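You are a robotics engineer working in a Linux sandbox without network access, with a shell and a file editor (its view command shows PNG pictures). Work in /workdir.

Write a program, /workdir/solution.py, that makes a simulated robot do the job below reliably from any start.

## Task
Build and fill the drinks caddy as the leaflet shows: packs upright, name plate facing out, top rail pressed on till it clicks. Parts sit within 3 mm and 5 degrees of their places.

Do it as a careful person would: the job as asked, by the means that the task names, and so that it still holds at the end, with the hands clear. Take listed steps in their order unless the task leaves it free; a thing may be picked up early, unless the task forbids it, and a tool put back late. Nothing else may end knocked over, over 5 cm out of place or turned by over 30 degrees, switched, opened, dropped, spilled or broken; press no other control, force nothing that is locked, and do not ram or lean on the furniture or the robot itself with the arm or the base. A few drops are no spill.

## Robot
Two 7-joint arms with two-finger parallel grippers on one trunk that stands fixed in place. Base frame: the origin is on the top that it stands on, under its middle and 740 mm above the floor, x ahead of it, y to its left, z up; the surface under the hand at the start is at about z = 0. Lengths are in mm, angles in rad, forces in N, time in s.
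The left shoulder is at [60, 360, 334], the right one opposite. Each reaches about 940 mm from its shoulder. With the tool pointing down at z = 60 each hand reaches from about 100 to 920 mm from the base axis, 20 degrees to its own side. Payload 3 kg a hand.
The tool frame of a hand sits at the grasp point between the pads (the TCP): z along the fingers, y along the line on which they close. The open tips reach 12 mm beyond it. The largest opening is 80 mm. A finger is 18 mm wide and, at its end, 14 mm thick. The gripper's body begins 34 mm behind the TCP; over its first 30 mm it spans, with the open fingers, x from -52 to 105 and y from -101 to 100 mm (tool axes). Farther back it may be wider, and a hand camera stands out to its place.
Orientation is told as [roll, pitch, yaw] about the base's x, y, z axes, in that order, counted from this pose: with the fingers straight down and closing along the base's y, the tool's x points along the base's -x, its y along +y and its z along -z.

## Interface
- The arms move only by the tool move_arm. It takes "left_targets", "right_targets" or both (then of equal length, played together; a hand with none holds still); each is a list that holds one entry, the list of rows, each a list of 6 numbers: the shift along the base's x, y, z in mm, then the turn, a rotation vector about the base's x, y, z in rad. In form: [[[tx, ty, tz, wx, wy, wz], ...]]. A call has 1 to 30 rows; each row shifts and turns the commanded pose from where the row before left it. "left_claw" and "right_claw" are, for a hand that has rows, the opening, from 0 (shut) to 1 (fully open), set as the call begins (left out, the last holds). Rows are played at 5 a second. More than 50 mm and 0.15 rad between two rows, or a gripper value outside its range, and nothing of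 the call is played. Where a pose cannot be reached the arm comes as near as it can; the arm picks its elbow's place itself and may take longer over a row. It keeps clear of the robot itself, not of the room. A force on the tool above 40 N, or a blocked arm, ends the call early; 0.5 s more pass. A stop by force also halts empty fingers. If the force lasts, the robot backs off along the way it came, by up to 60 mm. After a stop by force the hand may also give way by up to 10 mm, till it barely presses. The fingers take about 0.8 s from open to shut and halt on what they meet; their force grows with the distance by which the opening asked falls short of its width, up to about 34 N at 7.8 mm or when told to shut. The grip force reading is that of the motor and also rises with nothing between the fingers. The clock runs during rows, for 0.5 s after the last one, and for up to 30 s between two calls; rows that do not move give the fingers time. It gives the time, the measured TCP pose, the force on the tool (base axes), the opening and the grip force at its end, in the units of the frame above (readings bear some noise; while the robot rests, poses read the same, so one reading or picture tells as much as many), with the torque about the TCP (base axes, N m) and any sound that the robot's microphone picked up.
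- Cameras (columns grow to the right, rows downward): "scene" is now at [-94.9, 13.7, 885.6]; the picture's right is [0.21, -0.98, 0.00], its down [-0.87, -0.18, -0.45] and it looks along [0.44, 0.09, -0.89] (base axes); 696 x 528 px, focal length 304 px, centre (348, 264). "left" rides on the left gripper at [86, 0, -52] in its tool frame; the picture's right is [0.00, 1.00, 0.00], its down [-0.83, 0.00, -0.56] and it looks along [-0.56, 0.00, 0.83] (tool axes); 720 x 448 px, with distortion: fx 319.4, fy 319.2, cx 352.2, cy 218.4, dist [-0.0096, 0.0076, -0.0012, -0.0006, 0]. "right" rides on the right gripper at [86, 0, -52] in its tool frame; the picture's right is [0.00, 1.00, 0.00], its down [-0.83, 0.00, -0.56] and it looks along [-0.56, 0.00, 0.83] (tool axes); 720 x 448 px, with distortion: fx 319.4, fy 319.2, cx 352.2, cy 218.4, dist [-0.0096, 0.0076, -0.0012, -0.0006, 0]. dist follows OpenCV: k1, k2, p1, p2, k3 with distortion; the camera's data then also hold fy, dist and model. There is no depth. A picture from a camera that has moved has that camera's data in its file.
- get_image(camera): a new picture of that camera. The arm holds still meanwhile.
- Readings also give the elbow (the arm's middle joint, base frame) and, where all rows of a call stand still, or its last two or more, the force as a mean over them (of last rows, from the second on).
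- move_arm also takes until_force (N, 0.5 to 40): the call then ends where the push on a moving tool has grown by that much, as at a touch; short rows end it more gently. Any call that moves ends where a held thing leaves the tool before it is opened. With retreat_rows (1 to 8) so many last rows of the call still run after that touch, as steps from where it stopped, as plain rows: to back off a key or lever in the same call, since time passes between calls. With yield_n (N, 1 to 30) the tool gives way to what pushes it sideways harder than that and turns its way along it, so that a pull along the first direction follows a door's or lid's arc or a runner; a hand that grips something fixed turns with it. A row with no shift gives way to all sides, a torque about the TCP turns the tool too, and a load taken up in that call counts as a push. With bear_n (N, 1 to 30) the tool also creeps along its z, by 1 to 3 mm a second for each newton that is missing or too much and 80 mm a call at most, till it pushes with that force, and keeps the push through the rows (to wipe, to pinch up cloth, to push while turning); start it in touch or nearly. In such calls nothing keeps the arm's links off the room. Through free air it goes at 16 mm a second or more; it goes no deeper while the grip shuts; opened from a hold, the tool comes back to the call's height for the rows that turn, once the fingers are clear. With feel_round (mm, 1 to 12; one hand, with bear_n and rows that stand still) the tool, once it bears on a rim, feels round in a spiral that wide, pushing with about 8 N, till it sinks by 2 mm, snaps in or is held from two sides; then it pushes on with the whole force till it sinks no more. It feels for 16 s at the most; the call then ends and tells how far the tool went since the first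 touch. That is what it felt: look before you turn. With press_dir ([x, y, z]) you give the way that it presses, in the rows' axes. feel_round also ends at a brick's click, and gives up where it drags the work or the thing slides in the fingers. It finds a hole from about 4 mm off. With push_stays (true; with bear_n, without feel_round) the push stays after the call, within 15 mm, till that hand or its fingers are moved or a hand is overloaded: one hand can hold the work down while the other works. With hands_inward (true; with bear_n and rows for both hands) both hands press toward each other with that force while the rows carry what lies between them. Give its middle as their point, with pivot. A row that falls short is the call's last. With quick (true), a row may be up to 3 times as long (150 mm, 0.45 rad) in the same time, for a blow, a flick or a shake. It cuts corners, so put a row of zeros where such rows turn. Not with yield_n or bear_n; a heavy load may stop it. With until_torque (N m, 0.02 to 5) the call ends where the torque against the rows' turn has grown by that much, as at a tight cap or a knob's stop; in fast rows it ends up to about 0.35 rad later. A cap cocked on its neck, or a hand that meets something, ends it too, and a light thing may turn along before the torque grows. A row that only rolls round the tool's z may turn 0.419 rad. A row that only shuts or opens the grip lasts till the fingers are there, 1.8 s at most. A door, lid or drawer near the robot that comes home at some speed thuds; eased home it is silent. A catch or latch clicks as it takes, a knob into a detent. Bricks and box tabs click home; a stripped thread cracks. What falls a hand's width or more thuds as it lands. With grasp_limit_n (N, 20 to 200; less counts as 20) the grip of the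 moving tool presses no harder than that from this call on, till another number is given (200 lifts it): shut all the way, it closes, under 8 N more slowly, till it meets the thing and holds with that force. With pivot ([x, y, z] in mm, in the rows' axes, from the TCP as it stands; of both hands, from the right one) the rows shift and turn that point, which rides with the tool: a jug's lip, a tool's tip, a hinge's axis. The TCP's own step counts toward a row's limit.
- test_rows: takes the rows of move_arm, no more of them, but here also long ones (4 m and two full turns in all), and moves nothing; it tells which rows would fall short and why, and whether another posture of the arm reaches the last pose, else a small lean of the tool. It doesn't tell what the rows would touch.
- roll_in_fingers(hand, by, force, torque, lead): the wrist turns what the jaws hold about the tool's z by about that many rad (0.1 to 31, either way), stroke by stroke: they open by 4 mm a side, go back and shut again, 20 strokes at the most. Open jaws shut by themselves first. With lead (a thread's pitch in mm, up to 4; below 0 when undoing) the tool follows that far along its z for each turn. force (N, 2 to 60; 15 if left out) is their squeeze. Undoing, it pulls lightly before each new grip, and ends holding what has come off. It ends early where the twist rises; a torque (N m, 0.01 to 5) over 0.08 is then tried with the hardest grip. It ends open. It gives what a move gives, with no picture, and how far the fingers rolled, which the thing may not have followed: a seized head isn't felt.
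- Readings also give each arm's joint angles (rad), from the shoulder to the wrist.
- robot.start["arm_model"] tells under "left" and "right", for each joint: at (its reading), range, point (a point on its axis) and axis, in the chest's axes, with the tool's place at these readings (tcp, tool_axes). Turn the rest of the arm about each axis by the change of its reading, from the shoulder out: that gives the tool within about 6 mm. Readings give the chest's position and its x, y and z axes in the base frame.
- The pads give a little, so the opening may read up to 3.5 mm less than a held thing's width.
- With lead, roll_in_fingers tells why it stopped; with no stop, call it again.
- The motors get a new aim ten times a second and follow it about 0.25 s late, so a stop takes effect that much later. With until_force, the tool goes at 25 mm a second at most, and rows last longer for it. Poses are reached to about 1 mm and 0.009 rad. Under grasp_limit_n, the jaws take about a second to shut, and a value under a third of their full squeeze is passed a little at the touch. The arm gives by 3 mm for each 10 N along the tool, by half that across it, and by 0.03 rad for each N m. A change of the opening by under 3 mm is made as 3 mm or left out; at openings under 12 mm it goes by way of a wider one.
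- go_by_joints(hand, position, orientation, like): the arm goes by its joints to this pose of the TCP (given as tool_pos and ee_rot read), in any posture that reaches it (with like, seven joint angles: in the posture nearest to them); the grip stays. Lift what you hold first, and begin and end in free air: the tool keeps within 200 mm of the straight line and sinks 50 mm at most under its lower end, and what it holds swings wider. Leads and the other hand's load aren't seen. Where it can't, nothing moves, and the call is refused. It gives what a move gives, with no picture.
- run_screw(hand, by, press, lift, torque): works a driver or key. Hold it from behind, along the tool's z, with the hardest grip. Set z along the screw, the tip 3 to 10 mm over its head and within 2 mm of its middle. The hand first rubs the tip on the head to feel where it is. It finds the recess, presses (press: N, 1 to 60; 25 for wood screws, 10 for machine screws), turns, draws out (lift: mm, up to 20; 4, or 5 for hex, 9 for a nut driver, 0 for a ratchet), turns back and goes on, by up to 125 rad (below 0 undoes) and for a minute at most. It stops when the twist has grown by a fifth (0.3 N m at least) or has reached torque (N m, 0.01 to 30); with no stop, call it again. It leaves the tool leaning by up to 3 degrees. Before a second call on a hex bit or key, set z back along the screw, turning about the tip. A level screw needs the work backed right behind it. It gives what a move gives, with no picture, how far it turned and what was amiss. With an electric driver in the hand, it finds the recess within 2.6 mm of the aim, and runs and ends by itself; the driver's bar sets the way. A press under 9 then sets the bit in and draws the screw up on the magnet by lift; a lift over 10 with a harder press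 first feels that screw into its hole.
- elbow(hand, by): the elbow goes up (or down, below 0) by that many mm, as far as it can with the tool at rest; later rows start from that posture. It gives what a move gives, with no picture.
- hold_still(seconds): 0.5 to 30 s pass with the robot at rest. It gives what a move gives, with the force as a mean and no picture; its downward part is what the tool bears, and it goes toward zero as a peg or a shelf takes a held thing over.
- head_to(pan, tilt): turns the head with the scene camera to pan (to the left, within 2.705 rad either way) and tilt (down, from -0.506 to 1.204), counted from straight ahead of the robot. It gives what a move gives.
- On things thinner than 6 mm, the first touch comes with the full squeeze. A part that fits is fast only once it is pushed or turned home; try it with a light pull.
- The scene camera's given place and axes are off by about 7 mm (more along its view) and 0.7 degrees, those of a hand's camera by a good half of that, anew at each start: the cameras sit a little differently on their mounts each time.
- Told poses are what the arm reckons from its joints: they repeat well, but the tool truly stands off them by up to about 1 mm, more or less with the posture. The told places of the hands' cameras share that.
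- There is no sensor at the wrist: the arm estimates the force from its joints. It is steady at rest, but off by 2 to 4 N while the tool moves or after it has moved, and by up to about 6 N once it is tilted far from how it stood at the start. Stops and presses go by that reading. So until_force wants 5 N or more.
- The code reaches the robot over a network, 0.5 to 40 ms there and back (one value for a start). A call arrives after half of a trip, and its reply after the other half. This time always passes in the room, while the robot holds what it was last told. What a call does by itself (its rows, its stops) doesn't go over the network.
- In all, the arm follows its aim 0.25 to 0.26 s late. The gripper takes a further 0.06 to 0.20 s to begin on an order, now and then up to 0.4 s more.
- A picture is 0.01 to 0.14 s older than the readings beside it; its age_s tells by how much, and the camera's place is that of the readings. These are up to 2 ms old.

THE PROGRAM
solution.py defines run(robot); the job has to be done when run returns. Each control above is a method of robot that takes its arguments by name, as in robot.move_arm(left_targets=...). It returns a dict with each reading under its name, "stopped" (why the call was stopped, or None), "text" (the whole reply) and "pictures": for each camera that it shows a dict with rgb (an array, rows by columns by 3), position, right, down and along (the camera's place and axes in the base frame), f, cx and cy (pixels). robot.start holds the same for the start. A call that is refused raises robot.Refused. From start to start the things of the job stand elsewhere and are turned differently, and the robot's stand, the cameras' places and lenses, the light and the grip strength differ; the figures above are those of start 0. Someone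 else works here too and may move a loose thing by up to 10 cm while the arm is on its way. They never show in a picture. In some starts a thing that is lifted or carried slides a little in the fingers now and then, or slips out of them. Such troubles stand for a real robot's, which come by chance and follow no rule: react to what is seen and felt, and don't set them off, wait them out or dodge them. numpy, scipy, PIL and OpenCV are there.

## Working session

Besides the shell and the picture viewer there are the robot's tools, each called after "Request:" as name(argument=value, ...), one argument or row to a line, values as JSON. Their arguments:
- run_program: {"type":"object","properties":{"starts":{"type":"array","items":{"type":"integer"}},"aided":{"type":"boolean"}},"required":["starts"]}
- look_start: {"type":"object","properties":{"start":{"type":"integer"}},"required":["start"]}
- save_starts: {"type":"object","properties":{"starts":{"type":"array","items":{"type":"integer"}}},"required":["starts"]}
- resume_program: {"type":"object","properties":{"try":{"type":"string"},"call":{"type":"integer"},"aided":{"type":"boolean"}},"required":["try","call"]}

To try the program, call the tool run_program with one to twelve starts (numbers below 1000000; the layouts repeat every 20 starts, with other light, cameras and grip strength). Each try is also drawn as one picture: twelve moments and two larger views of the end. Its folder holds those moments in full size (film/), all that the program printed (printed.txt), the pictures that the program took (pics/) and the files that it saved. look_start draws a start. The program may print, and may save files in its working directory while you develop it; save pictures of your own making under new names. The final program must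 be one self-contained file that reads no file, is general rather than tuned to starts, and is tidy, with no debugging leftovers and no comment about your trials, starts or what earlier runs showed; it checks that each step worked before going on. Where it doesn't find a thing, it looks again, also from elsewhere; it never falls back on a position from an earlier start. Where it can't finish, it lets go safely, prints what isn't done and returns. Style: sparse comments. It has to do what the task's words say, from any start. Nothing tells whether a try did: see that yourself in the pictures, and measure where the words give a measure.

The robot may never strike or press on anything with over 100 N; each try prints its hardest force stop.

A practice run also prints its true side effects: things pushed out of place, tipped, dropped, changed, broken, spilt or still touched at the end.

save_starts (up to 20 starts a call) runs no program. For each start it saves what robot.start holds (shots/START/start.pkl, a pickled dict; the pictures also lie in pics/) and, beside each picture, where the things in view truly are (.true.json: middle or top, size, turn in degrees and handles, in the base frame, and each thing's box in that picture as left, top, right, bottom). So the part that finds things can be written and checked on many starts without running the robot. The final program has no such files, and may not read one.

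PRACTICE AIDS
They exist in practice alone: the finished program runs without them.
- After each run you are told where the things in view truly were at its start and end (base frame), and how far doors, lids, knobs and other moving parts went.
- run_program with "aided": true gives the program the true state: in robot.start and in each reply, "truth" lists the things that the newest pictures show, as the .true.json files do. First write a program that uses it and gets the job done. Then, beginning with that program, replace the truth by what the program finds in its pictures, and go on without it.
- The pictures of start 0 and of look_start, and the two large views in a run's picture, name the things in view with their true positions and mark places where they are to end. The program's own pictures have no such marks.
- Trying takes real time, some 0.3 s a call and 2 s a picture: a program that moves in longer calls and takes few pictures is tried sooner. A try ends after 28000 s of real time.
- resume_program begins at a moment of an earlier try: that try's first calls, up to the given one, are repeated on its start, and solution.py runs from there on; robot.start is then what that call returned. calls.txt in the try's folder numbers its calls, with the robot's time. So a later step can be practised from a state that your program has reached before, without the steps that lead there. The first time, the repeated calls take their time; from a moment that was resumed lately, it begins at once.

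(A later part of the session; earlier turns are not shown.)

```bash
cd /workdir && cat src/h_handling.py
```

```text
# ---------------------------------------------------------------- choosing grips

# Where along a standing part the pads may go, how far below its top, and where along a lying one.
GRIPS = {PLATE: ((0, 16, 32), (7, 3), (0, 25)), SIDE: ((0, 28, 84), (8, 5), (0, 28, 84, 118)),
         MIDDLE: ((0, 28, 56), (10,), (0, 28, 56, 118)), DIVIDER: ((ROW_Y,), (4.5,), (ROW_Y,)),
         RAIL: ((0, 25), (7.5,), (0, 40, 60)), PACK: ((0,), (10, 5), (0, 16, 32))}
TILTS = (0, -0.2, 0.2, -0.38, 0.38, -0.6, 0.6, -0.8, 0.8)
OPEN_BY, LET_GO_BY, TIP = 12.0, 3.0, 12.6
# How far above its place a part is when the pictures for aiming are taken.
AIMING_HEIGHTS = {PLATE: (110, 17), SIDE: (130, 17), MIDDLE: (130, 17), DIVIDER: (70,), PACK: (92,), RAIL: (55,)}

Grip = namedtuple("Grip", "cost arm grasp width spare goal", defaults=[OPEN_BY, None])


def upward(T):
    """The axis of a resting thing that points most nearly up, in its own axes."""
    k = np.abs(T[2, :3]).argmax()
    return np.eye(3)[k] * np.sign(T[2, k])


@functools.lru_cache(maxsize=None)
def grasps(shape, up):
    """The ways to take a part from its side `up`, with the hand's body and its camera clear of the part."""
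    up, (lo, hi) = np.array(up), body_of(shape)
    size, (offsets, depths, lying) = hi - lo, GRIPS[shape]
    bites, tilts = [(depth, 0) for depth in (depths if up[2] else (11, 6, 2))], TILTS
    if up[1] and shape is not PACK:
        # A fallen part is pinched by its edges with the fingertips, askew where the hand cannot share its slant.
        bites = [(overlap + size[2] / 2 * abs(skew) - TIP, skew) for overlap in (14, 9, 5.4, 3)
                 for skew in (0, -0.15, 0.15, -0.3, 0.3) if overlap + size[2] * abs(skew) < 20]
        tilts = TILTS[:5]
    offsets = sorted({x * side for x in (offsets if up[2] else lying) for side in (-1, 1)}, key=lambda x: (abs(x), x))
    found, body, height = [], solids(shape.boxes, np.eye(4)), size @ np.abs(up)
    for across in np.eye(3)[(up == 0) & (size < 60)]:
        along = np.cross(across, up)
        for x, (depth, skew), yaw, tilt in itertools.product(offsets, bites, (0, PI), tilts):
            axes = np.c_[along, across, up] @ rot(EX * skew)
            grasp = pose((lo + hi) / 2, axes) @ pose((x, 0, height / 2 - depth), pointing(yaw, tilt))
            if abs(x) + 8 < size @ np.abs(along) / 2 and separation(solids(np.vstack([HAND, LENS]), grasp), body) > 1:
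                cost = abs(x) / 25 + 0.1 * (bites[0][0] - depth) + 10 * abs(skew) + abs(across[0] * up[2])
                found.append((cost + abs(up[0]) * (3 * across[2] + size[0] / 50), grasp, size @ np.abs(axes[:, 1])))
    return found


def by_edges(grasp):
    return abs(grasp[2, 1]) > 0.5


def grips_from(arm, shape, up):
    return [Grip(cost, arm, grasp, width) for cost, grasp, width in grasps(shape, tuple(up))]


def effort(arm, poses, *lifts):
    """How awkward it is to hold each tool pose, and to rise from it by each of the lifts."""
    costs = [arm.postures(poses + np.outer((0, 0, up, 0), (0, 0, 0, 1)))[1] for up in (0, *lifts)]
    return np.max(costs, 0) + 2 * np.arccos(-poses[:, 2, 2].clip(-1, 1)) ** 2


def cheapest(grips, limit=30):
    return sorted((grip for grip in grips if grip.cost < limit), key=lambda grip: grip.cost)


def beside(grip, others):
    """Those of the other grips for which the hand that has this grip leaves room."""
    if not others:
        return []
    poses = np.array([[other.grasp, other.grasp @ pose(-EZ * HOVER)] for other in others])
    theirs = np.vstack([hand(pair, other.width + OPEN_BY) for pair, other in zip(poses, others)])
    own = hand([grip.grasp, grip.grasp @ pose(-EZ * HOVER)], grip.width + OPEN_BY)
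    room = separations(theirs, own, 25).reshape(len(others), -1).min(1)
    return [other._replace(cost=other.cost + (25 - free) / 10) for other, free in zip(others, room) if free > 8]


class Planner(Scene):
    def parts(self):
        return [thing for thing in self.loose() if thing.shape is not PACK]

    def movable(self, thing, fixed):
        """The loose things that can be got out of a thing's way: packs, and parts of its own kind."""
        return [other for other in self.loose() if other.shape in (PACK, thing.shape) and not other.lost
                and other is not thing and other not in fixed]

    def picks(self, thing, arm, fixed=()):
        """The grips with which an arm reaches a resting thing."""
        def room(grip):
            return separation(hand(shifted(thing.T @ grip.grasp, 2 * EZ), grip.width + grip.spare), obstacles, 8)

        obstacles = self.obstacles([thing, *self.movable(thing, fixed)])
        grips = [grip if room(grip) > 2 else grip._replace(spare=5, cost=grip.cost + 3)
                 for grip in grips_from(arm, thing.shape, upward(thing.T))]
        grips = [grip for grip in grips if room(grip) >= 1]
        if not grips:
            return []
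        poses, free = thing.T @ np.array([grip.grasp for grip in grips]), np.array([room(grip) for grip in grips])
        cost = effort(arm, poses, HOVER, 60) + (8 - free) / 5 + (arm.side in self.parked)
        for missed in thing.missed:
            cost += [2 * (norm(gap(missed.grasp, grip.grasp)[:3]) < 8) + 2 * (missed.arm is arm)
                     + 4 * (missed.arm is arm and np.allclose(missed.grasp, grip.grasp)) for grip in grips]
        grips = cheapest([grip._replace(cost=grip.cost + more) for grip, more in zip(grips, cost)], 50)
        # Of pinches that differ only in depth and skew, the best will do.
        return cheapest({tuple(grip.grasp[0].round(2)) if by_edges(grip.grasp) else k: grip for k, grip in enumerate(grips[::-1])}.values(), 50)

    def deliveries(self, thing, grips, goals):
        """One arm's grips, each with every goal that it reaches."""
        pairs = [grip._replace(goal=goal) for grip in grips for goal in goals if (goal @ grip.grasp)[2, 2] < -0.3][:3000]
        if not pairs:
            return []
        height = AIMING_HEIGHTS[thing.shape][0]
        cost = effort(pairs[0].arm, np.array([grip.goal @ grip.grasp for grip in pairs]), height / 2, height)
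        return cheapest([grip._replace(cost=grip.cost + more) for grip, more in zip(pairs, cost)], 60)

    def least_blocked(self, thing, grips, taking, fixed=(), leeway=0):
        """The grips that have only movable things in their way, and the fewest of those; each with these things."""
        loose = self.movable(thing, fixed)
        bodies, obstacles = [solids(other.boxes, other.T) for other in loose], self.obstacles([thing, *loose])
        found = []
        for grip, early in itertools.product(grips[:500], (0, 8, 16) if thing.shape is DIVIDER else (0,)):
            swept = []
            if taking:
                swept.append(hand([shifted(thing.T @ grip.grasp, EZ * z) for z in (2, HOVER, 100)], grip.width + grip.spare))
            if grip.goal is not None:
                heights = (early + leeway, HOVER, 100 - leeway)
                swept.append(hand([shifted(grip.goal @ grip.grasp, EZ * z) for z in heights], grip.width + LET_GO_BY))
            if separation(np.vstack(swept), obstacles, 4) < 0.5:
                continue
            if grip.goal is not None:
                swept.append(solids(thing.shape.boxes, shifted(grip.goal, EZ * 20)))
            blocking = [other for other, body in zip(loose, bodies) if separation(np.vstack(swept), body, 4) < 3.5]
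            found.append((grip._replace(cost=grip.cost + 0.4 * early), blocking))
            if sum(not blocking for _, blocking in found) == 30:
                break
        fewest = min((len(blocking) for _, blocking in found), default=0)
        return sorted((item for item in found if len(item[1]) == fewest), key=lambda item: item[0].cost)

    def last_grips(self, thing, arm, goals, fixed=()):
        """The grips that an arm could be given in the air to take the thing to one of the goals."""
        grips = self.deliveries(thing, grips_from(arm, thing.shape, EZ), goals)
        grips = {grip.grasp.tobytes(): grip for grip in grips[::-1]}.values()
        return self.least_blocked(thing, cheapest(grips), False, fixed)

    def free_last_grips(self, thing, arm, goals):
        return [grip for grip, blocking in self.last_grips(thing, arm, goals) if not blocking]

    def relays(self, thing, own, back):
        """The other hand's grips beside this one that leave room for one of the grips to take the thing back with."""
        sides = [grip for up in (EZ, -EZ, EX, -EX) for grip in grips_from(self.other(own.arm), thing.shape, up)]
        return (grip for grip in cheapest(beside(own, sides)) if not back or beside(grip, back))

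    def choose(self, thing, goals, fixed=()):
        """The grip to take a thing with, and the packs that have to make way; without a goal if it has to change hands."""
        picks = {arm: self.picks(thing, arm, fixed) for arm in self.arms.values()}
        direct = cheapest([grip for grips in picks.values() for grip in self.deliveries(thing, grips, goals)], 60)
        options = self.least_blocked(thing, direct, True, fixed)[:1]
        if not options or options[0][1] or options[0][0].cost > 6:
            for arm, grips in picks.items():
                last = self.last_grips(thing, self.other(arm), goals, fixed)
                for grip, blocking in self.least_blocked(thing, grips, True, fixed) if last else ():
                    onward = cheapest(beside(grip, [other for other, _ in last]))
                    if onward:
                        options.append((grip._replace(cost=grip.cost + onward[0].cost + 4), blocking + last[0][1]))
        if not options and thing.shape is not PACK:
            able = [arm for arm in picks if self.last_grips(thing, arm, goals, fixed)]
            for arm, grips in picks.items() if able else ():
                back = self.free_last_grips(thing, arm, goals)
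                options += itertools.islice(((grip._replace(cost=grip.cost + (15 if arm in able else 22)), blocking)
                                             for grip, blocking in self.least_blocked(thing, grips, True, fixed)
                                             if any(self.relays(thing, grip, back))), 1)
        return min(options, key=lambda option: option[0].cost + 6 * len(option[1]), default=(None, None))


# ---------------------------------------------------------------- taking, passing and setting down

class Handler(Planner):
    def fetch(self, thing, goals, waiting=()):
        """Takes the thing so that it can go to one of goals(), after setting aside the packs in the way; gives the arm."""
        for _ in range(12):
            self.find_lost()
            grip, blocking = self.choose(thing, goals(), [*waiting, *self.parts()])
            if grip is None:
                return None
            if blocking:
                self.set_aside(blocking[0], (*waiting, thing))
            elif self.take(thing, grip):
                return grip.arm
        raise Trouble("it could not be taken")

    def take(self, thing, grip):
        arm, before = grip.arm, thing.T
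        thing.missed.append(grip)
        self.travel(arm, shifted(thing.T @ grip.grasp, EZ * HOVER), grip.width + grip.spare)
        thing.lost = not self.spot([arm.look()], thing)
        if thing.lost or norm(gap(before, thing.T)[:2]) > 4:
            thing.missed.pop()
            return False
        if not self.close_on(thing, grip, EZ):
            thing.lost = not self.spot([arm.look()], thing)
            return False
        thing.missed = []
        if arm.follow(line(arm.aim, shifted(arm.aim, EZ * 12), 4) + [shifted(arm.aim, EZ * HOVER)]):
            raise Trouble("it is stuck")
        return True

    def fingertip(self, arms, thing, moves):
        """An arm and a tool pose that put the shut fingers on a thing's top, with room to go on by each of the moves."""
        lo, hi = body_of(thing.shape)
        top = apply(thing.T, (lo + hi) / 2) + EZ * (TIP + ((hi - lo) / 2 / np.maximum(np.abs(thing.T[2, :3]), 1e-3)).min())
        poses = np.array([pose(top, pointing(yaw_of(thing.T) + k * PI / 4, tilt)) for k in range(8) for tilt in TILTS[:7]])
        ways = np.array([[shifted(T, move) for move in moves] for T in poses])
        room = separations(hand(ways, 0), self.obstacles([thing]), 6).reshape(len(poses), -1).min(1)
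        options = [(cost - free / 2, arm, T) for arm in arms for T, free, cost in
                   zip(poses, room, np.maximum(effort(arm, ways[:, 0], HOVER), effort(arm, ways[:, -1], HOVER))) if cost < 10 and free > -1]
        return min(options, key=lambda option: option[0], default=(None,) * 3)[1:]

    def settled(self, thing, T, obstacles):
        """Where a thing would lie level if it were left at T, or None if it would lie aslant."""
        for floor in FLOORS:
            rest = laid(thing.shape, T, floor)
            if separation(solids(thing.shape.boxes, shifted(rest, 1.5 * EZ)), obstacles, 1) > 0:
                below = flat(*apply(rest, (thing.shape.lo + thing.shape.hi) / 2)[:2], floor)
                return rest if separation(solids(np.array([box((-3, 3), (-3, 3), (-2, 0))]), below), obstacles, 1) < 0 else None

    def drag(self, thing, goals):
        """Slides a thing that no grip suits to where one will, with the fingertips bearing on it."""
        start, obstacles = thing.T, self.obstacles([thing])
        long = (thing.shape.hi - thing.shape.lo).argmax()
        axes = rot(EZ * np.arctan2(start[1, long], start[0, long]))
        moves = [axes @ (a, b, 0) for a in (0, -60, 60, -120, 120) for b in (0, -18, 18, -36, 36, -54, 54, -80, 80)]
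        ends = [(move, self.settled(thing, shifted(start, move), obstacles)) for move in moves[1:]]
        for move, end in sorted(ends, key=lambda item: norm(item[0]) + 50 * (item[1] is None)):
            way = np.linspace(0 * move, move, 9)
            room = [separation(solids(thing.shape.boxes, shifted(start, step + 2.5 * EZ)), obstacles, 1) for step in way]
            arm, T = self.fingertip(self.arms.values(), thing, way - 2 * EZ) if min(room) > room[0] - 2 else (None, None)
            thing.T = shifted(start, move) if end is None else end
            suits = arm and self.choose(thing, goals, self.parts())[0]
            thing.T = start
            if suits:
                self.travel(arm, shifted(T, EZ * HOVER), 0)
                arm.follow(line(shifted(T, 24 * EZ), shifted(T, -8 * EZ), 3), until_force=7)
                arm.shift(move, 5, bear_n=8, press_dir=[0, 0, -1])
                arm.aim, thing.T, thing.lost = arm.T, shifted(start, move) if end is None else end, True
                return self.withdraw(arm)
        raise Trouble("no grip suits it")

    def close_on(self, thing, grip, away):
        """Comes in from the direction `away` and grips; tells whether that worked."""
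        arm, target = grip.arm, thing.T @ grip.grasp
        for start, end in ((22, 12), (12, 0)):
            lag = gap(arm.T, arm.aim) * (end == 0)
            way = [nudged(shifted(target, away * d), lag) for d in (start, end)]
            if arm.follow(way[:end > 0] + line(*way, 4), until_force=10):
                arm.shift(away * 0.8)
                break
        if norm(gap(arm.T, target)[:3]) < 3.5:
            arm.rows([STILL], 0)
            if max(grip.width - 4.5, 0.5) < arm.width < grip.width + 2:
                miss = gap(np.eye(4), inv(target) @ arm.T) * (1, 0, 1, 0, 1, 0)
                arm.held, arm.grasp = thing, grip.grasp @ nudged(np.eye(4), miss)
                arm.span, arm.opening = arm.width, grip.width
                return True
            arm.rows([STILL], grip.width + grip.spare)
        self.withdraw(arm, away)
        return False

    def withdraw(self, arm, away=EZ):
        arm.shift(away * HOVER, 20, rest=2)

    def let_go(self, arm, by, away=EZ):
        thing, arm.held = arm.held, None
        thing.T = arm.T @ inv(arm.grasp)
        arm.rows([STILL], arm.opening + by)
        self.withdraw(arm, away)

    def feel_grasp(self, arm, view):
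        """Measures in a picture how the load sits between the fingers; tells how well that is borne out."""
        shape, axes = arm.held.shape, view.tool[:3, :3]
        start, spans, sigmas = view.tool @ inv(arm.grasp), (1.8, 2, 0.6, 0, 0, 0), (1.5, 1.5, 0.7, 0.003, 0.008, 0.01)
        if by_edges(arm.grasp):
            spans, sigmas = (2, 2, 3, 0.2, 0.06, 0), (1.5, 1.5, 2, 0.1, 0.04, 0.01)
        T = fit([view], shape, snap([view], shape, start, spans, axes=axes), sigmas, prior=start, axes=axes)
        arm.grasp = inv(T) @ view.tool
        return support([view], shape, T, swell=2)

    def inspect(self, arm):
        """Shows the load to the other hand's camera from the side, to find how it has slid."""
        other, shape = self.other(arm), arm.held.shape
        cameras = [pose((0, 0, 25), rot(EX * side * (PI / 2 + lean)) @ rot(EY * swing) @ rot(EZ * roll * PI / 2)) @ pose(-EZ * 250)
                   for side in (-1, 1) for lean in (0, 0.3) for swing in (-0.35, 0, 0.35) for roll in range(4)]
        relative = np.array(cameras) @ inv(other.mount)
        here, k = self.meeting(arm, relative, np.zeros(len(relative)))
        if here is None:
            raise Trouble("it cannot be shown to the other hand")
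        self.travel(arm, here)
        view = self.view(other, here @ relative[k])
        screens, axes = [(Shape(np.vstack([HAND, finger_boxes(arm.width)])), arm.T)], arm.T[:3, :3]
        random = np.random.default_rng(0)
        slides = random.normal(size=(60000, 6)) * (9, 1, 10, 0, 0.8, 0) * random.random((60000, 1)) ** 0.5
        sway = np.kron(np.eye(2), arm.grasp[:3, :3] ** 2) @ (3, 0.5, 3, 0, 0.05, 0)
        poses = hunt([view], [ridges(view.rgb)], shape, arm.T @ twisted(np.eye(4), slides) @ inv(arm.grasp), sway, 8)
        poses = [fit([view], shape, T, (3, 1.5, 3, 0.006, 0.05, 0.006), screens, axes=axes) for T in poses]
        T = max(poses, key=lambda T: support([view], shape, T, screens, 1))
        if support([view], shape, T, screens, 1) < SEEN:
            raise Trouble("it is not clear to see between the fingers")
        change = gap(inv(arm.grasp), inv(arm.T) @ T) * (1, 0, 1, 0, 1, 0)
        arm.grasp = inv(nudged(inv(arm.grasp), change))
        self.feel_grasp(arm, arm.look())
        self.park(other)

    def passing(self, giver, goals):
        """Where to offer the load, and the other hand's grip: one that suits the goals, or one from which it can come back."""
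        thing, taker, own = giver.held, self.other(giver), Grip(0, giver, giver.grasp, giver.opening)
        for options in (lambda: beside(own, self.free_last_grips(thing, taker, goals)),
                        lambda: list(itertools.islice(self.relays(thing, own, self.free_last_grips(thing, giver, goals)), 60))):
            grips = options()
            if grips:
                here, k = self.meeting(giver, [inv(giver.grasp) @ grip.grasp for grip in grips], [grip.cost for grip in grips])
                if here is not None:
                    return here, grips[k]
        raise Trouble("the hands cannot meet")

    def hand_over(self, giver, goals):
        thing, taker = giver.held, self.other(giver)
        here, grip = self.passing(giver, goals)
        self.travel(giver, here)
        if self.feel_grasp(giver, giver.look()) < SEEN:
            return self.inspect(giver)
        thing.T = giver.T @ inv(giver.grasp)
        self.travel(taker, thing.T @ grip.grasp @ pose(-EZ * HOVER), grip.width + OPEN_BY)
        views, screens = [taker.look()], [(Shape(np.vstack([HAND, finger_boxes(giver.width)])), giver.T)]
        found = snap(views, thing.shape, thing.T, (4, 4, 3, 0, 0, 0), screens, taker.T[:3, :3])
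        thing.T = fit(views, thing.shape, found, (2.5, 2.5, 1.5, 0.012, 0.012, 0.012), screens, prior=thing.T, axes=taker.T[:3, :3])
        if support(views, thing.shape, thing.T, screens, 2) < SEEN or not self.close_on(thing, grip, -taker.T[:3, 2]):
            return self.inspect(giver)
        self.let_go(giver, OPEN_BY, -giver.T[:3, 2])
        self.park(giver)

    def ready(self, thing, goals, leeway=0):
        """The grip and goal with which the held thing can come within leeway above a goal, after changing hands if need be."""
        for _ in range(6):
            arm = self.holder(thing)
            grips = self.deliveries(thing, [Grip(0, arm, arm.grasp, arm.opening)], goals)
            for grip, _ in self.least_blocked(thing, grips, False, leeway=leeway)[:1]:
                return grip
            self.hand_over(arm, goals)
        raise Trouble("it cannot be held as it has to be")

    def spots_for(self, up, shared=False):
        """Poses for a pack on the bare table, with its side `up` on top and room for a hand across its wide faces."""
        R = Rotation.align_vectors([EZ], [up])[0].as_matrix()
        rest = pose(-R @ (0, 0, 41) + EZ * (np.abs(up) @ (PACK.hi - PACK.lo) / 2), R)
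        spots = [flat(*spot, yaw) for spot in self.bare_spots(shared) for yaw in np.arange(8) * PI / 4]
        room = separations(solids(np.array([box((-75, 75), (-105, 105), (105, 260))]), spots), self.obstacles(), 10)
        return [spot @ rest for spot, free in zip(spots, room) if free > 5]

    def set_aside(self, pack, waiting=()):
        """Stands a pack on a bare spot, or else lays it there as it lies."""
        for goals in (lambda: self.spots_for(EZ, True), lambda: self.spots_for(EZ), lambda: self.spots_for(upward(pack.T))):
            if self.fetch(pack, goals, waiting):
                return self.set_down(self.ready(pack, goals()))
        self.drag(pack, self.spots_for(upward(pack.T)))

    def set_down(self, grip):
        arm, thing, goal = grip.arm, grip.arm.held, grip.goal
        self.travel(arm, shifted(goal, EZ * 25) @ arm.grasp)
        if self.feel_grasp(arm, arm.look()) < SEEN:
            self.inspect(arm)
            return self.set_down(self.ready(thing, self.spots_for(upward(goal))))
        above, below = (shifted(goal, EZ * z) @ arm.grasp for z in (5, -4))
        arm.follow(line(arm.aim, above, 5, 0.05) + line(above, below, 1.5), until_force=7)
        self.let_go(arm, 20)
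        thing.T = pose(thing.T[:3, 3] * (1, 1, 0) + goal[2, 3] * EZ, goal[:3, :3])
        thing.lost = not self.spot([arm.look()], thing, 7)

    def lay_down(self, arm):
        """Puts a part on the bare table as it is held, or else on what lies below it."""
        thing, T = arm.held, arm.T @ inv(arm.grasp)
        corners = apply(T, np.where(CORNERS > 0, thing.shape.hi, thing.shape.lo))
        foot = np.r_[corners.mean(0)[:2], corners[:, 2].min()]
        poses = [flat(*spot[:2], HOVER, yaw) @ shifted(arm.T, -foot) for spot in self.bare_spots(False) for yaw in np.arange(8) * PI / 4]
        for pose_above in self.usable(arm, poses, 20, 6)[:1] if poses else ():
            self.travel(arm, pose_above)
        arm.shift(-EZ * (arm.T[2, 3] - TIP / 2), 4, until_force=7)
        self.let_go(arm, 20)
        thing.lost = True

    def empty_hands(self):
        for arm in self.arms.values():
            if arm.held and arm.held.shape is PACK:
                try:
                    self.set_down(self.ready(arm.held, self.spots_for(EZ)))
                except Trouble as trouble:
                    print("Trying again:", trouble)
        for arm in self.arms.values():
            if arm.held:
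                self.lay_down(arm)
```

```bash
cd /workdir && cat src/i_job.py
```

```text
# ---------------------------------------------------------------- the job

# The heights at which a part that goes straight down changes between creeping and moving freely.
STRAIGHT_IN = {DIVIDER: (50, 43, 26, 19, 4, -3), PACK: (51, 43, 4, -3), RAIL: (40, 33, 18, 10)}
# Where else to try, along the camera's line of sight, in which a picture tells least.
SIDE_STEPS = {DIVIDER: (0, 1.5, -1.5), PACK: (0, 2.5, -2.5), RAIL: (0, 1.6, -1.6)}
# The height under which a part has passed all that it can catch on.
LOOSE_AT = {PLATE: 4.5, SIDE: 4.5, MIDDLE: 4.5, DIVIDER: 19.5, PACK: 20, RAIL: 3}
GROOVE_DEPTH = BASE_TOP - GROOVE_FLOOR


def either_way(x, y, z, yaw=0.0):
    return [flat(x, y, z, yaw), flat(x, y, z, yaw + PI)]


def steps():
    """The leaflet's steps, each a list of tasks in free order: a name, a shape and the poses on the base that will do."""
    def row(flavours, y):
        return [(name, PACK, either_way(x, y, BASE_TOP)) for name, x in zip(flavours, CELL_X)]

    return [[("name plate", PLATE, [flat(0, PLATE_Y, GROOVE_FLOOR)])],
            [("long side", SIDE, either_way(0, y, GROOVE_FLOOR)) for y in (-SIDE_Y, SIDE_Y)],
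            [("middle wall", MIDDLE, either_way(0, 0, GROOVE_FLOOR))],
            [("divider", DIVIDER, either_way(x, 0, BASE_TOP, PI / 2)) for x in NOTCH_X],
            row(BACK_ROW, ROW_Y), row(FRONT_ROW, -ROW_Y),
            [("top rail", RAIL, either_way(0, 0, WALL_TOP))]]


class Job(Handler):
    def __init__(self, robot):
        super().__init__(robot)
        self.todo = steps()

    def goals(self, homes):
        return [self.base.T @ home for home in homes]

    def easiest(self, tasks):
        """Shares out the parts among the tasks; gives the task with the least in its way, and its part."""
        def distance(task):
            return min(norm((self.goals(task[2])[0][:3, 3] - arm.shoulder)[:2]) for arm in self.arms.values())

        tasks = sorted(tasks, key=distance)
        # Close to a shoulder the hand has to lean over the next cells, so they stay empty till then.
        if tasks[0][1] is PACK and distance(tasks[0]) < 250:
            del tasks[1:]
        things = [thing for thing in self.loose() if any(thing.name == task[0] for task in tasks)]
        cost, blocked = np.full((2, len(tasks), len(things)), 999.0)
        for (i, (name, _, homes)), (j, thing) in itertools.product(enumerate(tasks), enumerate(things)):
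            if thing.name == name:
                grip, blocking = self.choose(thing, self.goals(homes))
                cost[i, j] = grip.cost if grip else 99
                blocked[i, j] = sum(1 if other.shape is PACK else 9 for other in blocking) if grip else 99
        i, j = min(zip(*linear_sum_assignment(cost ** 2 + 30 * (blocked % 9))), key=lambda pair: blocked[pair])
        return tasks[i], things[j]

    def work(self):
        self.survey()
        setbacks = 0
        while self.todo:
            try:
                self.empty_hands()
                self.find_lost()
                task, thing = self.easiest(self.todo[0])
                self.install(thing, task[2])
            except Trouble as trouble:
                setbacks += 1
                if setbacks > 7:
                    raise
                print("Trying again:", trouble)
                continue
            self.todo[0] = [other for other in self.todo[0] if other is not task]
            self.todo, setbacks = [step for step in self.todo if step], 0

    def install(self, thing, homes):
        """Takes a part and puts it in its place, trying again for as long as it is still in hand."""
        if thing.shape is PLATE:
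            self.read_plate(thing)
        if thing.shape is PACK and self.choose(thing, self.goals(homes))[0] is None:
            self.set_aside(thing)
        if not self.fetch(thing, lambda: self.goals(homes)):
            self.drag(thing, self.goals(homes))
            raise Trouble("the %s lay where no grip suited it" % thing.name)
        for attempt in range(6):
            try:
                if attempt:
                    self.inspect(self.holder(thing))
                grip = self.ready(thing, self.goals(homes), LOOSE_AT[thing.shape])
                home = min(homes, key=lambda home: norm(gap(self.base.T @ home, grip.goal)[3:]))
                return self.insert(grip.arm, home, attempt > 0)
            except Trouble as trouble:
                if not self.holder(thing):
                    raise
                print("Trying again:", trouble)
        raise Trouble("the %s would not go in" % thing.name)

    def aim(self, arm, home, inspected):
        """Hovers over the place and measures base and load in the same picture."""
        heights = AIMING_HEIGHTS[arm.held.shape]
        for height in heights:
            target = shifted(self.base.T @ home, EZ * height) @ arm.grasp
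            if height == heights[0]:
                self.travel(arm, target)
            elif arm.follow(line(arm.aim, target, 5, 0.03), rest=2, until_force=10):
                self.withdraw(arm)
                raise Trouble("something is in its way")
            view = arm.look()
            clear = self.feel_grasp(arm, view)
            if height != heights[0]:
                self.spot([view], self.base, 1.2)
            elif clear < (0.4 if inspected else 0.6):
                raise Trouble("it may have slid in the fingers")
            elif not self.spot([view], self.base):
                self.find_again(self.base)
                raise Trouble("the base has been moved")

    def align(self, arm, target, point, tolerance):
        """Brings a point of the load to where the target would put it. The joints stick, so each try comes from one side."""
        run_up = np.r_[2.5 * np.cross(EZ, arm.outward(target)) + 7 * EZ, 0, 0, 0.02]
        step = gap(arm.aim, target)
        for _ in range(5):
            arm.rows([step + run_up, STILL, -run_up * (1, 1, 0.4, 1, 1, 1), -run_up * (0, 0, 0.6, 0, 0, 0), STILL])
            turn = gap(arm.T, target)[5]
            error = apply(target, point) - apply(arm.T, point)
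            if norm(error[:2]) < tolerance and abs(turn) < tolerance / 70:
                break
            step = np.r_[error - np.cross(EZ * turn, arm.T[:3, :3] @ point), 0, 0, turn]

    def creep(self, arm, poses, force):
        """Goes on from where the tool is as the poses go on from the first, slowly where they lie close."""
        way = poses[:1] + [T for a, b in zip(poses, poses[1:]) for T in line(a, b, 5 if norm(gap(a, b)[:3]) > 14 else 1.8, 0.02)]
        return arm.rows([gap(a, b) for a, b in zip(way, way[1:])], until_force=force)

    def approach(self, arm, target, point, tolerance):
        above = shifted(target, EZ * 7)
        if arm.aim[2, 3] > above[2, 3] and arm.follow(line(arm.aim, above, 5, 0.03), until_force=10):
            self.withdraw(arm)
            raise Trouble("something is in its way")
        self.align(arm, target, apply(inv(arm.grasp), point), tolerance)

    def height(self, arm, goal, point=(0, 0, 0)):
        return apply(inv(goal) @ arm.T @ inv(arm.grasp), point)[2]

    def tip_in(self, arm, goal):
        """Sets one end of a wall into its groove, pushes it to the groove's end and lowers the rest."""
        length = 2 * arm.held.shape.hi[0]
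        lead = np.sign(arm.grasp[0, 3] + 30 * arm.grasp[0, 0])
        corner = EX * lead * length / 2

        def tipped(ahead, aside, z, rise):
            return goal @ pose(corner + (lead * ahead, aside, z), rot(EY * lead * rise / length)) @ pose(-corner) @ arm.grasp

        for aside in (0, 0.8, -0.8, 1.6, -1.6):
            self.approach(arm, tipped(-3, aside, GROOVE_DEPTH + 4, 11), corner, 0.35)
            self.creep(arm, [tipped(-3, aside, z, 11) for z in (GROOVE_DEPTH + 4, 4, -4)], 7)
            if self.height(arm, goal, corner) < GROOVE_DEPTH / 2:
                break
        else:
            return
        self.creep(arm, [tipped(ahead, 0, z, rise) for ahead, z, rise in
                         ((-3, 0, 11), (-2, 2.5, 11), (1.5, 2.5, 9), (2.2, 2.5, 6), (2.9, 2.5, 3), (3.2, 2, 0), (3.2, -4, 0))], 14)

    def lowest(self, arm, goal):
        """How far down the load can come before the hand meets something."""
        obstacles = self.obstacles()
        return next(z for z in np.r_[-3:60:0.5]
                    if z > 59 or separation(hand(shifted(goal, EZ * max(z, 0)) @ arm.grasp, arm.opening), obstacles, 1) > 0.3)

    def rock(self, arm, across):
        """Bears lightly on the notches and moves to and fro, which lines up the walls."""
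        strokes = ((0, 1.5), (1.7, 0.2), (-3.4, 0.2), (4.2, 0.3), (-5, 0.3), (2.5, 0.5))
        rows = [np.r_[(across * aside - EZ * down) / 2, 0, 0, 0] for aside, down in strokes for _ in range(2)]
        arm.rows(rows + [STILL], until_force=22)

    def slide_in(self, arm, goal):
        """Lowers the load straight into its place; where it lands on a rim, tries a little to the sides."""
        shape = arm.held.shape
        heights = np.maximum(STRAIGHT_IN[shape], self.lowest(arm, goal))
        depthwise = (goal @ arm.grasp)[:3, 0] * (1, 1, 0)
        depthwise /= norm(depthwise)

        def descend(aside, heights):
            stopped = self.creep(arm, [shifted(goal, EZ * z + aside) @ arm.grasp for z in heights], 12)
            return not stopped or self.height(arm, goal) < max(heights[-1], 0) + 2.5

        for aside in np.outer(SIDE_STEPS[shape], depthwise):
            start = shifted(goal, EZ * heights[0] + aside) @ arm.grasp
            self.approach(arm, start, np.zeros(3), 0.6 if shape is PACK else 0.4)
            if descend(aside, heights):
                return
            if shape is DIVIDER and self.height(arm, goal) < NOTCH_DEPTH + 2:
                self.rock(arm, goal[:3, 1])
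                high = self.height(arm, goal)
                if descend(aside, [high, *heights[heights < high], heights[-1]]):
                    return
            high = self.height(arm, goal)
            if high < LOOSE_AT[shape] + 1:
                return
            arm.shift(EZ * (heights[0] - high), 8, rest=1)

    def insert(self, arm, home, inspected):
        thing, shape = arm.held, arm.held.shape
        self.aim(arm, home, inspected)
        goal = self.base.T @ home
        if shape in STRAIGHT_IN:
            self.slide_in(arm, goal)
        else:
            self.tip_in(arm, goal)
        if shape is RAIL:
            self.press(arm, goal)
        high = self.height(arm, goal)
        if high > LOOSE_AT[shape] + 1:
            arm.shift(EZ * (min(AIMING_HEIGHTS[shape][0], 70) - high), 10)
            raise Trouble("it stopped %.0f mm above its place" % high)
        self.let_go(arm, LET_GO_BY if shape is PACK else 6)
        self.check(arm, thing, home)
        if shape is PLATE:
            self.read_plate(thing)
            if norm(gap(self.base.T @ home, thing.T)[3:]) > 1:
                raise Trouble("the name plate is the wrong way round")
        thing.T, thing.home = self.base.T @ home, home

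    def press(self, arm, goal):
        """Pushes the rail home; it has to be heard to click."""
        clicks = arm.clicks
        for force in (33, 38):
            if self.height(arm, goal) < PEG_HEIGHT - 1:
                arm.shift(-EZ * (self.height(arm, goal) + 12), 1.2, until_force=force)
            if arm.clicks > clicks:
                return
        arm.shift(EZ * 40, 10)
        raise Trouble("it did not click")

    def tamp(self, arm, thing, high):
        """Pushes a part that stands high in its place down with the shut fingers."""
        arm, T = self.fingertip([arm], thing, np.outer((12, -high), EZ))
        if arm:
            self.travel(arm, shifted(T, 12 * EZ), 0)
            arm.shift(-EZ * (high + 16), 2, until_force=12)
            self.withdraw(arm)

    def sits(self, views, thing, home):
        """Tells whether the pictures show the thing in its place; if not, notes where they show it."""
        shape, screens, goal = thing.shape, self.screens(thing), self.base.T @ home
        seated = fit(views, shape, goal, (1.5, 1.5, 1, 0.02, 0.01, 0.02), screens, (3, 2, 1.3, 1))
        other = fit(views, shape, snap(views, shape, shifted(goal, 6 * EZ), (3, 3, 12, 0, 0, 0), screens), ANYHOW, screens)
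        score, doubt = (support(views, shape, T, screens, 2) for T in (seated, other))
        error = gap(goal, other)
        near = norm(error[:2]) < 3.5 and abs(error[2]) < 2.2 and norm(error[3:]) < 0.07
        if score > max(SEEN - 0.1, doubt - 0.15) or (near and doubt > SEEN - 0.1):
            thing.T = goal
            return True
        thing.T, thing.lost = other, doubt < SEEN
        return False

    def check(self, arm, thing, home):
        """Looks whether a part sits in its place, a second time from aside before believing that it does not."""
        thing.T = self.base.T @ home
        for attempt in range(3):
            views = [arm.look()] if thing.shape is PACK and not attempt else self.glance(arm, thing)
            self.spot(views, self.base, 3)
            thing.lost = False
            if self.sits(views, thing, home):
                return
            error = gap(self.base.T @ home, thing.T)
            if attempt == 1 and not thing.lost and norm(error[:2]) < 4 and 2 < error[2] < LOOSE_AT[thing.shape] + 2:
                self.tamp(arm, thing, error[2])
                thing.T = self.base.T @ home
        raise Trouble("it does not sit in its place")

    def finish(self):
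        try:
            self.empty_hands()
        except Trouble as trouble:
            print(trouble)
        for arm in self.arms.values():
            try:
                if arm.side not in self.parked:
                    self.park(arm)
            except Trouble as trouble:
                print(trouble)


def run(robot):
    job = Job(robot)
    try:
        job.work()
    except Trouble as trouble:
        print("Giving up:", trouble)
        print("Not done:", ", ".join(name for step in job.todo for name, _, _ in step))
    finally:
        job.finish()
```

```bash
cd /workdir && ls runs/025_start68 | head -80 | tr '\n' ' '; cat dev/om.py; cat dev/ed.py; grep -nE "INSTALL|TAKE|PRINT|CHECKED|HANDOVER|INSPECT|inspected|FIND AGAIN|found again|DRAG|dragged|DROPPED|lettering|PLATE|LAY|grasp" runs/025_start68/log.txt | cut -c1-220 | head -70
```

```text
calls.txt film film.png log.txt o022_spot_nameplate.jpg o023_spot_cocoa.jpg o024_grasp_cocoa.jpg o025_spot_cocoa.jpg o026_spot_nameplate.jpg o031_again_nameplate.jpg o032_spot_nameplate.jpg o033_spot_berry.jpg o034_grasp_berry.jpg o035_spot_berry.jpg o036_spot_lemon.jpg o037_grasp_lemon.jpg o038_spot_lemon.jpg o039_spot_nameplate.jpg o044_again_nameplate.jpg o045_spot_nameplate.jpg o046_grasp_nameplate.jpg o047_pass_nameplate.jpg o048_grasp_nameplate.jpg o049_pass_nameplate.jpg o050_grasp_nameplate.jpg o051_pass_nameplate.jpg o052_grasp_nameplate.jpg o052_spot_base.jpg o053_grasp_nameplate.jpg o053_spot_base.jpg o054_sits_nameplate.jpg o054_spot_base.jpg o055_spot_nameplate.jpg o056_spot_nameplate.jpg o057_spot_nameplate.jpg o058_grasp_nameplate.jpg o060_grasp_nameplate.jpg o061_grasp_nameplate.jpg o063_grasp_nameplate.jpg o064_grasp_nameplate.jpg o066_grasp_nameplate.jpg o067_grasp_nameplate.jpg o069_grasp_nameplate.jpg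 o070_grasp_nameplate.jpg o072_grasp_nameplate.jpg o073_grasp_nameplate.jpg o075_grasp_nameplate.jpg o077_grasp_nameplate.jpg o078_grasp_nameplate.jpg o080_grasp_nameplate.jpg o081_grasp_nameplate.jpg o083_grasp_nameplate.jpg o084_grasp_nameplate.jpg o086_grasp_nameplate.jpg o087_grasp_nameplate.jpg o089_grasp_nameplate.jpg o090_grasp_nameplate.jpg o092_grasp_nameplate.jpg o093_grasp_nameplate.jpg o095_grasp_nameplate.jpg o097_grasp_nameplate.jpg o098_grasp_nameplate.jpg o100_grasp_nameplate.jpg o101_grasp_nameplate.jpg o103_grasp_nameplate.jpg o104_grasp_nameplate.jpg o106_grasp_nameplate.jpg o107_grasp_nameplate.jpg o109_grasp_nameplate.jpg o110_grasp_nameplate.jpg o112_grasp_nameplate.jpg o113_grasp_nameplate.jpg o115_grasp_nameplate.jpg o117_grasp_nameplate.jpg o118_grasp_nameplate.jpg o119_pass_nameplate.jpg o120_grasp_nameplate.jpg o120_spot_base.jpg o121_grasp_nameplate.jpg o121_spot_base.jpg import sys,glob
from PIL import Image, ImageDraw
import argparse
a=argparse.ArgumentParser(); a.add_argument('dir'); a.add_argument('ids',nargs='*'); a.add_argument('-c',type=int,default=2); a.add_argument('-s',type=float,default=1); a.add_argument('-b',default=None)
a=a.parse_args(); ims=[]
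for i in a.ids:
    for f in sorted(glob.glob(f'{a.dir}/o{int(i):03d}_*.jpg')):
        im=Image.open(f)
        if a.b: im=im.crop(eval(a.b))
        im=im.resize((int(im.width*a.s),int(im.height*a.s)),Image.LANCZOS); ImageDraw.Draw(im).text((3,3),f.split('/')[-1],fill=(255,255,0)); ims.append(im)
w,h=ims[0].size; M=Image.new('RGB',(w*a.c,h*((len(ims)+a.c-1)//a.c)))
for i,im in enumerate(ims): M.paste(im,((i%a.c)*w,(i//a.c)*h))
M.save('v/m.png')
def sub(f,a,b,cnt=1):
    f='/workdir/src/'+f; s=open(f).read(); assert a in s,(f,a); open(f,'w').write(s.replace(a,b,cnt))
def between(f,a,b,new):
    f='/workdir/src/'+f; s=open(f).read(); i=s.index(a); j=s.index(b,i+1) if b else len(s); open(f,'w').write(s[:i]+new+s[j:])
91:[55 107s r236] === INSTALL name plate
96:[57 141s r271] lettering 1 [0.3009999990463257, 0.03500000014901161]
97:[57 141s r271] PLATE read [   0.1     0.24    0.3    -0.04   -0.07 -179.98]
98:[57 141s r275] TAKE cocoa right [ 395.6 -164.9    9.5   -0.1   -0.1   37.2] grasp [  0.    0.   72.  180.   11.5  -0. ] w 25.3 cost 0.2 goal [ 568. -250.    0.    0.    0.    0.]
105:[61 155s r294] close on cocoa right [ 395.2 -165.2    9.4   -0.1    0.    37.1] grasp [  0.    0.   72.  180.   11.5  -0. ] truth cocoa drink pack [396.0, -165.0, 51.0] d=[-0.8 -0.1 -0.6] yaw 37.0 tilt 0
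131:[74 185s r378] grasp cocoa pic 24 sup 0.88 change in tool [-0.1  -0.23 -0.39  0.14 -0.18  0.  ] at [ 567.8 -250.7   25.2   -0.2    0.3   -0.1] truth cocoa drink pack [569.0, -251.0, 67.0] d=[-1.   0.4 -0.8] yaw 0.0 t
140:[78 190s r390] TAKE name plate right [ 317.8 -194.9   10.1    0.    -0.   -89.9] grasp [  0.    0.   31.  180.  -34.4  -0. ] w 4.2 cost 4.1 goal [259.  256.    9.3   0.1  -0.2 178.1]
144:[80 196s r401] close on name plate right [ 317.7 -194.7   10.1    0.    -0.   -90. ] grasp [  0.    0.   31.  180.  -34.4  -0. ] truth name plate [318.0, -195.0, 27.0] d=[-0.3  0.3  0.1] yaw -90.0 tilt 0
161:[87 204s r418] DROPPED name plate [ 7.63  6.23 -2.6  -0.   -0.14 -0.02]
162:[87 204s r418] PRINT Trying again: test drop
163:[87 204s r418] FIND AGAIN name plate [ 329.6 -188.9   47.3    8.1    0.4  -91.1]
178:[99 226s r481] found again [ 320.  -189.2   23.8  108.7    0.3   90. ] truth name plate [337.0, -189.0, 17.0] d=[-0.9 -0.2  1.3] yaw -90.0 tilt 71 lost: []
179:[99 226s r483] === INSTALL name plate
183:[101 251s r524] lettering 1 [0.023000000044703484, 0.02199999988079071]
184:[101 251s r524] PLATE read [  0.04   0.24  -0.09 170.42  -0.09 -57.83]
185:[101 251s r531] TAKE berry right [ 379.7 -232.8    9.5   -0.1    0.1   90.5] grasp [  0.    0.   72.  180.  -11.5 180. ] w 25.3 cost 0.2 goal [ 568. -350.    0.    0.    0.    0.]
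189:[103 263s r554] close on berry right [ 379.6 -232.2    9.2   -0.     0.1   90.2] grasp [  0.    0.   72.  180.  -11.5 180. ] truth berry drink pack [380.0, -233.0, 51.0] d=[-0.4  0.9 -0.8] yaw -90.0 tilt 0
203:[109 275s r595] grasp berry pic 34 sup 0.88 change in tool [ 0.19 -0.15 -0.08  0.09  0.02  0.12] at [ 567.8 -350.2   25.    -0.2   -0.1   -0.1] truth berry drink pack [567.0, -351.0, 67.0] d=[ 0.7  0.9 -1. ] yaw 180.
212:[113 280s r615] TAKE lemon right [ 445.5 -232.9    9.5   -0.1    0.1   90.3] grasp [  0.    0.   72.  180.  -11.5 180. ] w 25.3 cost 0.2 goal [ 474. -350.    0.    0.    0.    0.]
216:[115 291s r634] close on lemon right [ 445.4 -231.9    9.4   -0.     0.1   90. ] grasp [  0.    0.   72.  180.  -11.5 180. ] truth lemon drink pack [446.0, -233.0, 51.0] d=[-0.6  1.2 -0.6] yaw -90.0 tilt 0
230:[121 300s r661] grasp lemon pic 37 sup 0.85 change in tool [ 0.24 -0.17 -0.11  0.11 -0.03  0.03] at [ 474.  -349.7   25.7    0.2   -0.1    0.3] truth lemon drink pack [474.0, -350.0, 67.0] d=[-0.1  0.1 -0.3] yaw -180
239:[125 305s r677] TAKE name plate right [ 320.  -189.    23.7 -108.7   -0.3  -89.9] grasp [ 25.   -9.   15.6 -81.4   0.    0. ] w 34.245856806214555 cost 14.6 goal None
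244:[127 312s r689] FIND AGAIN name plate [ 320.  -189.    23.7 -108.7   -0.3  -89.9]
259:[139 334s r760] found again [ 325.2 -221.2   13.2   91.6    0.1   89.8] truth name plate [343.0, -221.0, 12.0] d=[-0.8 -0.3  0.7] yaw -90.0 tilt 90 lost: []
260:[139 334s r763] TAKE name plate left [ 325.2 -221.2   13.2   91.6    0.1   89.8] grasp [-25.   11.7  17.   90.    0.    0. ] w 34.0 cost 20.2 goal None
274:[146 376s r817] close on name plate left [ 325.8 -221.2   12.    90.     0.    89.9] grasp [-25.   11.7  17.   90.    0.    0. ] truth name plate [343.0, -221.0, 12.0] d=[-0.2 -0.2 -0. ] yaw -90.0 tilt 90
285:[150 382s r830] HANDOVER from left name plate [-24.8  11.5  17.   90.    0.   -0.3]
288:[152 388s r846] grasp name plate pic 46 sup 0.73 change in tool [-0.07 -0.13  0.25  0.45 -0.14 -0.1 ] at [ 545.  -218.2  204.   108.7  -22.  -156.4] truth name plate [537.0, -205.0, 200.0] d=[-0.3  0.7 -1.1] yaw 24.0
291:[154 392s r856] close on name plate right [ 545.3 -217.8  204.2  108.4  -21.9 -156.3] grasp [ 16.    0.    7.    0.  -34.4   0. ] truth name plate [537.0, -205.0, 200.0] d=[-0.   1.1 -0.8] yaw 24.0 tilt 73
310:[162 410s r901] HANDOVER from right name plate [ 16.5   0.    6.3   0.  -34.2   0. ]
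317:[166 420s r936] grasp name plate pic 48 sup 0.78 change in tool [-0.47  0.07 -0.16  0.01  0.06 -0.03] at [ 558.9 -179.7  214.6  174.3   31.9  -82.7] truth name plate [557.0, -172.0, 200.0] d=[-0.9  0.9  0.2] yaw 97.0
324:[170 429s r962] close on name plate left [ 559.7 -180.2  214.2  174.3   31.8  -82.8] grasp [ -32.     0.     7.     0.   -45.8 -180. ] truth name plate [557.0, -172.0, 200.0] d=[-0.1  0.5 -0.2] yaw 97.0 tilt 32
343:[178 443s r999] HANDOVER from left name plate [ -31.9    0.     6.7    0.   -45.7 -180. ]
346:[180 452s r1022] grasp name plate pic 50 sup 0.78 change in tool [-0.2   0.1   0.15  0.01 -0.03 -0.04] at [ 570.1 -178.1  171.   167.    73.2   45.4] truth name plate [562.0, -193.0, 167.0] d=[-0.3  0.9 -0.8] yaw -13
353:[184 458s r1040] close on name plate right [ 570.  -178.2  170.9  168.2   73.2   46.8] grasp [  0.    0.   31.  180.  -45.8  -0. ] truth name plate [562.0, -192.0, 166.0] d=[-0.3 -0.2  0.1] yaw -135.0 tilt 74
374:[194 484s r1104] grasp name plate pic 52 sup 0.74 change in tool [-0.05 -0.01  0.01 -0.   -0.01  0.01] at [258.8 256.3 119.   -0.2  -0.1 178. ] truth name plate [259.0, 256.0, 136.0] d=[-0.2  0.2  0. ] yaw -2.0 tilt 
378:[196 489s r1118] grasp name plate pic 53 sup 0.75 change in tool [-0.12 -0.02 -0.01  0.    0.   -0.01] at [259.1 257.5  27.8  -0.2  -0.  178. ] truth name plate [259.0, 257.0, 45.0] d=[ 0.1  0.5 -0.2] yaw -2.0 tilt 1
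399:[203 500s r1146] CHECKED name plate True truth name plate [259.0, 257.0, 27.0] d=[-0.7  0.1 -0.5] yaw -2.0 tilt 180
410:[209 519s r1173] lettering 1 [0.029999999329447746, 0.04399999976158142]
411:[209 519s r1173] PLATE read [  -0.09   -0.39   34.51 -179.89    6.29    0.01]
412:[209 519s r1173] PRINT Trying again: the name plate is the wrong way round
413:[209 519s r1175] === INSTALL name plate
417:[211 522s r1180] lettering -1 [0.04600000008940697, 0.026000000536441803]
418:[211 522s r1180] PLATE read [ 0.05  0.54  0.03 -0.   -0.01  0.23]
419:[211 522s r1182] TAKE name plate left [258.3 257.2  44.  180.    0.  178. ] grasp [16.   0.   3.   0.  34.4  0. ] w 4.2 cost 8.2 goal None
428:[216 535s r1198] close on name plate left [ 258.5  257.4   44.  -180.     0.   178.3] grasp [16.   0.   3.   0.  34.4  0. ] truth name plate [259.0, 257.0, 27.0] d=[-0.5  0.4 -0. ] yaw -2.0 tilt 180
439:[220 540s r1208] HANDOVER from left name plate [15.8  0.   3.4  0.  34.1  0. ]
443:[223 554s r1248] grasp name plate pic 58 sup 0.42 change in tool [ 0.05 -0.02  0.03  0.    0.05  0.  ] at [ 562.6 -194.2  215.  -159.9   58.7  102.5] truth name plate [560.0, -209.0, 207.0] d=[-0.2  0.2 -0.3] yaw -78
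444:[223 554s r1248] INSPECT name plate [15.7  0.   3.4 -0.  34.  -0. ]
450:[228 575s r1303] grasp name plate pic 60 sup 0.74 change in tool [-0.8  -0.   -0.15  0.    0.11  0.01] at [ 551.5 -183.9  212.1  145.    40.4  -24.5] truth name plate [540.0, -189.0, 202.0] d=[-0.8 -0.  -0.5] yaw 156
453:[229 582s r1313] inspected [15.6  0.   2.8 -0.  34.5 -0. ]
454:[229 582s r1313] HANDOVER from left name plate [15.6  0.   2.8 -0.  34.5 -0. ]
458:[232 598s r1356] grasp name plate pic 61 sup 0.39 change in tool [-0.08  0.06 -0.01  0.01  0.04  0.01] at [ 562.3 -195.4  214.4 -160.    58.9  102.2] truth name plate [559.0, -209.0, 207.0] d=[ 0.5 -1.  -0.9] yaw -78
459:[232 598s r1356] INSPECT name plate [15.7 -0.   2.8 -0.  34.4 -0. ]
465:[237 621s r1416] grasp name plate pic 63 sup 0.75 change in tool [-0.18 -0.07 -0.02  0.    0.06  0.01] at [ 551.5 -184.   211.7  145.2   39.9  -23.9] truth name plate [540.0, -189.0, 201.0] d=[-0.6 -0.3 -0. ] yaw 156
468:[238 628s r1427] inspected [15.6  0.   3.4 -0.  34.1 -0. ]
469:[238 628s r1427] HANDOVER from left name plate [15.6  0.   3.4 -0.  34.1 -0. ]
473:[241 645s r1475] grasp name plate pic 64 sup 0.43 change in tool [0.02 0.02 0.02 0.01 0.   0.01] at [ 562.  -195.1  215.1 -160.2   59.   102.2] truth name plate [559.0, -209.0, 207.0] d=[ 0.2 -0.7 -0.1] yaw -78.0 til
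474:[241 645s r1475] INSPECT name plate [15.5  0.   3.4 -0.1 34.1 -0.1]
480:[246 664s r1532] grasp name plate pic 66 sup 0.75 change in tool [-0.09 -0.02  0.01  0.    0.05  0.01] at [ 551.4 -184.5  212.1  145.2   39.7  -24. ] truth name plate [540.0, -189.0, 201.0] d=[-0.7 -0.7  0.3] yaw 156
483:[247 671s r1543] inspected [15.5  0.   3.1 -0.1 34.  -0.1]
484:[247 671s r1543] HANDOVER from left name plate [15.5  0.   3.1 -0.1 34.  -0.1]
488:[250 686s r1582] grasp name plate pic 67 sup 0.42 change in tool [ 0.01 -0.03  0.01  0.    0.   -0.01] at [ 561.2 -194.7  215.  -160.    58.7  102. ] truth name plate [558.0, -209.0, 207.0] d=[ 0.3 -0.3 -0.3] yaw -78
489:[250 686s r1582] INSPECT name plate [15.5  0.1  3.1 -0.1 34.  -0.1]
495:[255 705s r1645] grasp name plate pic 69 sup 0.75 change in tool [0.16 0.03 0.06 0.   0.06 0.01] at [ 552.3 -183.8  212.1  145.    40.1  -24.4] truth name plate [541.0, -189.0, 202.0] d=[-0.9 -0.  -0.5] yaw 156.0 til
498:[256 712s r1657] inspected [15.5  0.   3.2 -0.1 34.2 -0.1]
499:[256 712s r1657] HANDOVER from left name plate [15.5  0.   3.2 -0.1 34.2 -0.1]
503:[259 726s r1696] grasp name plate pic 70 sup 0.46 change in tool [0.07 0.01 0.03 0.01 0.02 0.01] at [ 561.7 -195.6  214.7 -160.3   58.9  101.8] truth name plate [559.0, -209.0, 207.0] d=[-0.1 -1.2 -0.5] yaw -78.0 til
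504:[259 726s r1696] INSPECT name plate [15.4  0.   3.2 -0.1 34.2 -0.1]
510:[264 745s r1752] grasp name plate pic 72 sup 0.75 change in tool [-0.66 -0.01 -0.11  0.    0.09  0.01] at [ 552.3 -183.8  211.6  145.3   40.4  -23.9] truth name plate [541.0, -189.0, 201.0] d=[-0.9  0.  -0. ] yaw 156
```

```bash
cd /workdir && python3 dev/om.py runs/025_start68 58 60 55 56 -s 0.7 -c 2
```

```text
(no output)
```

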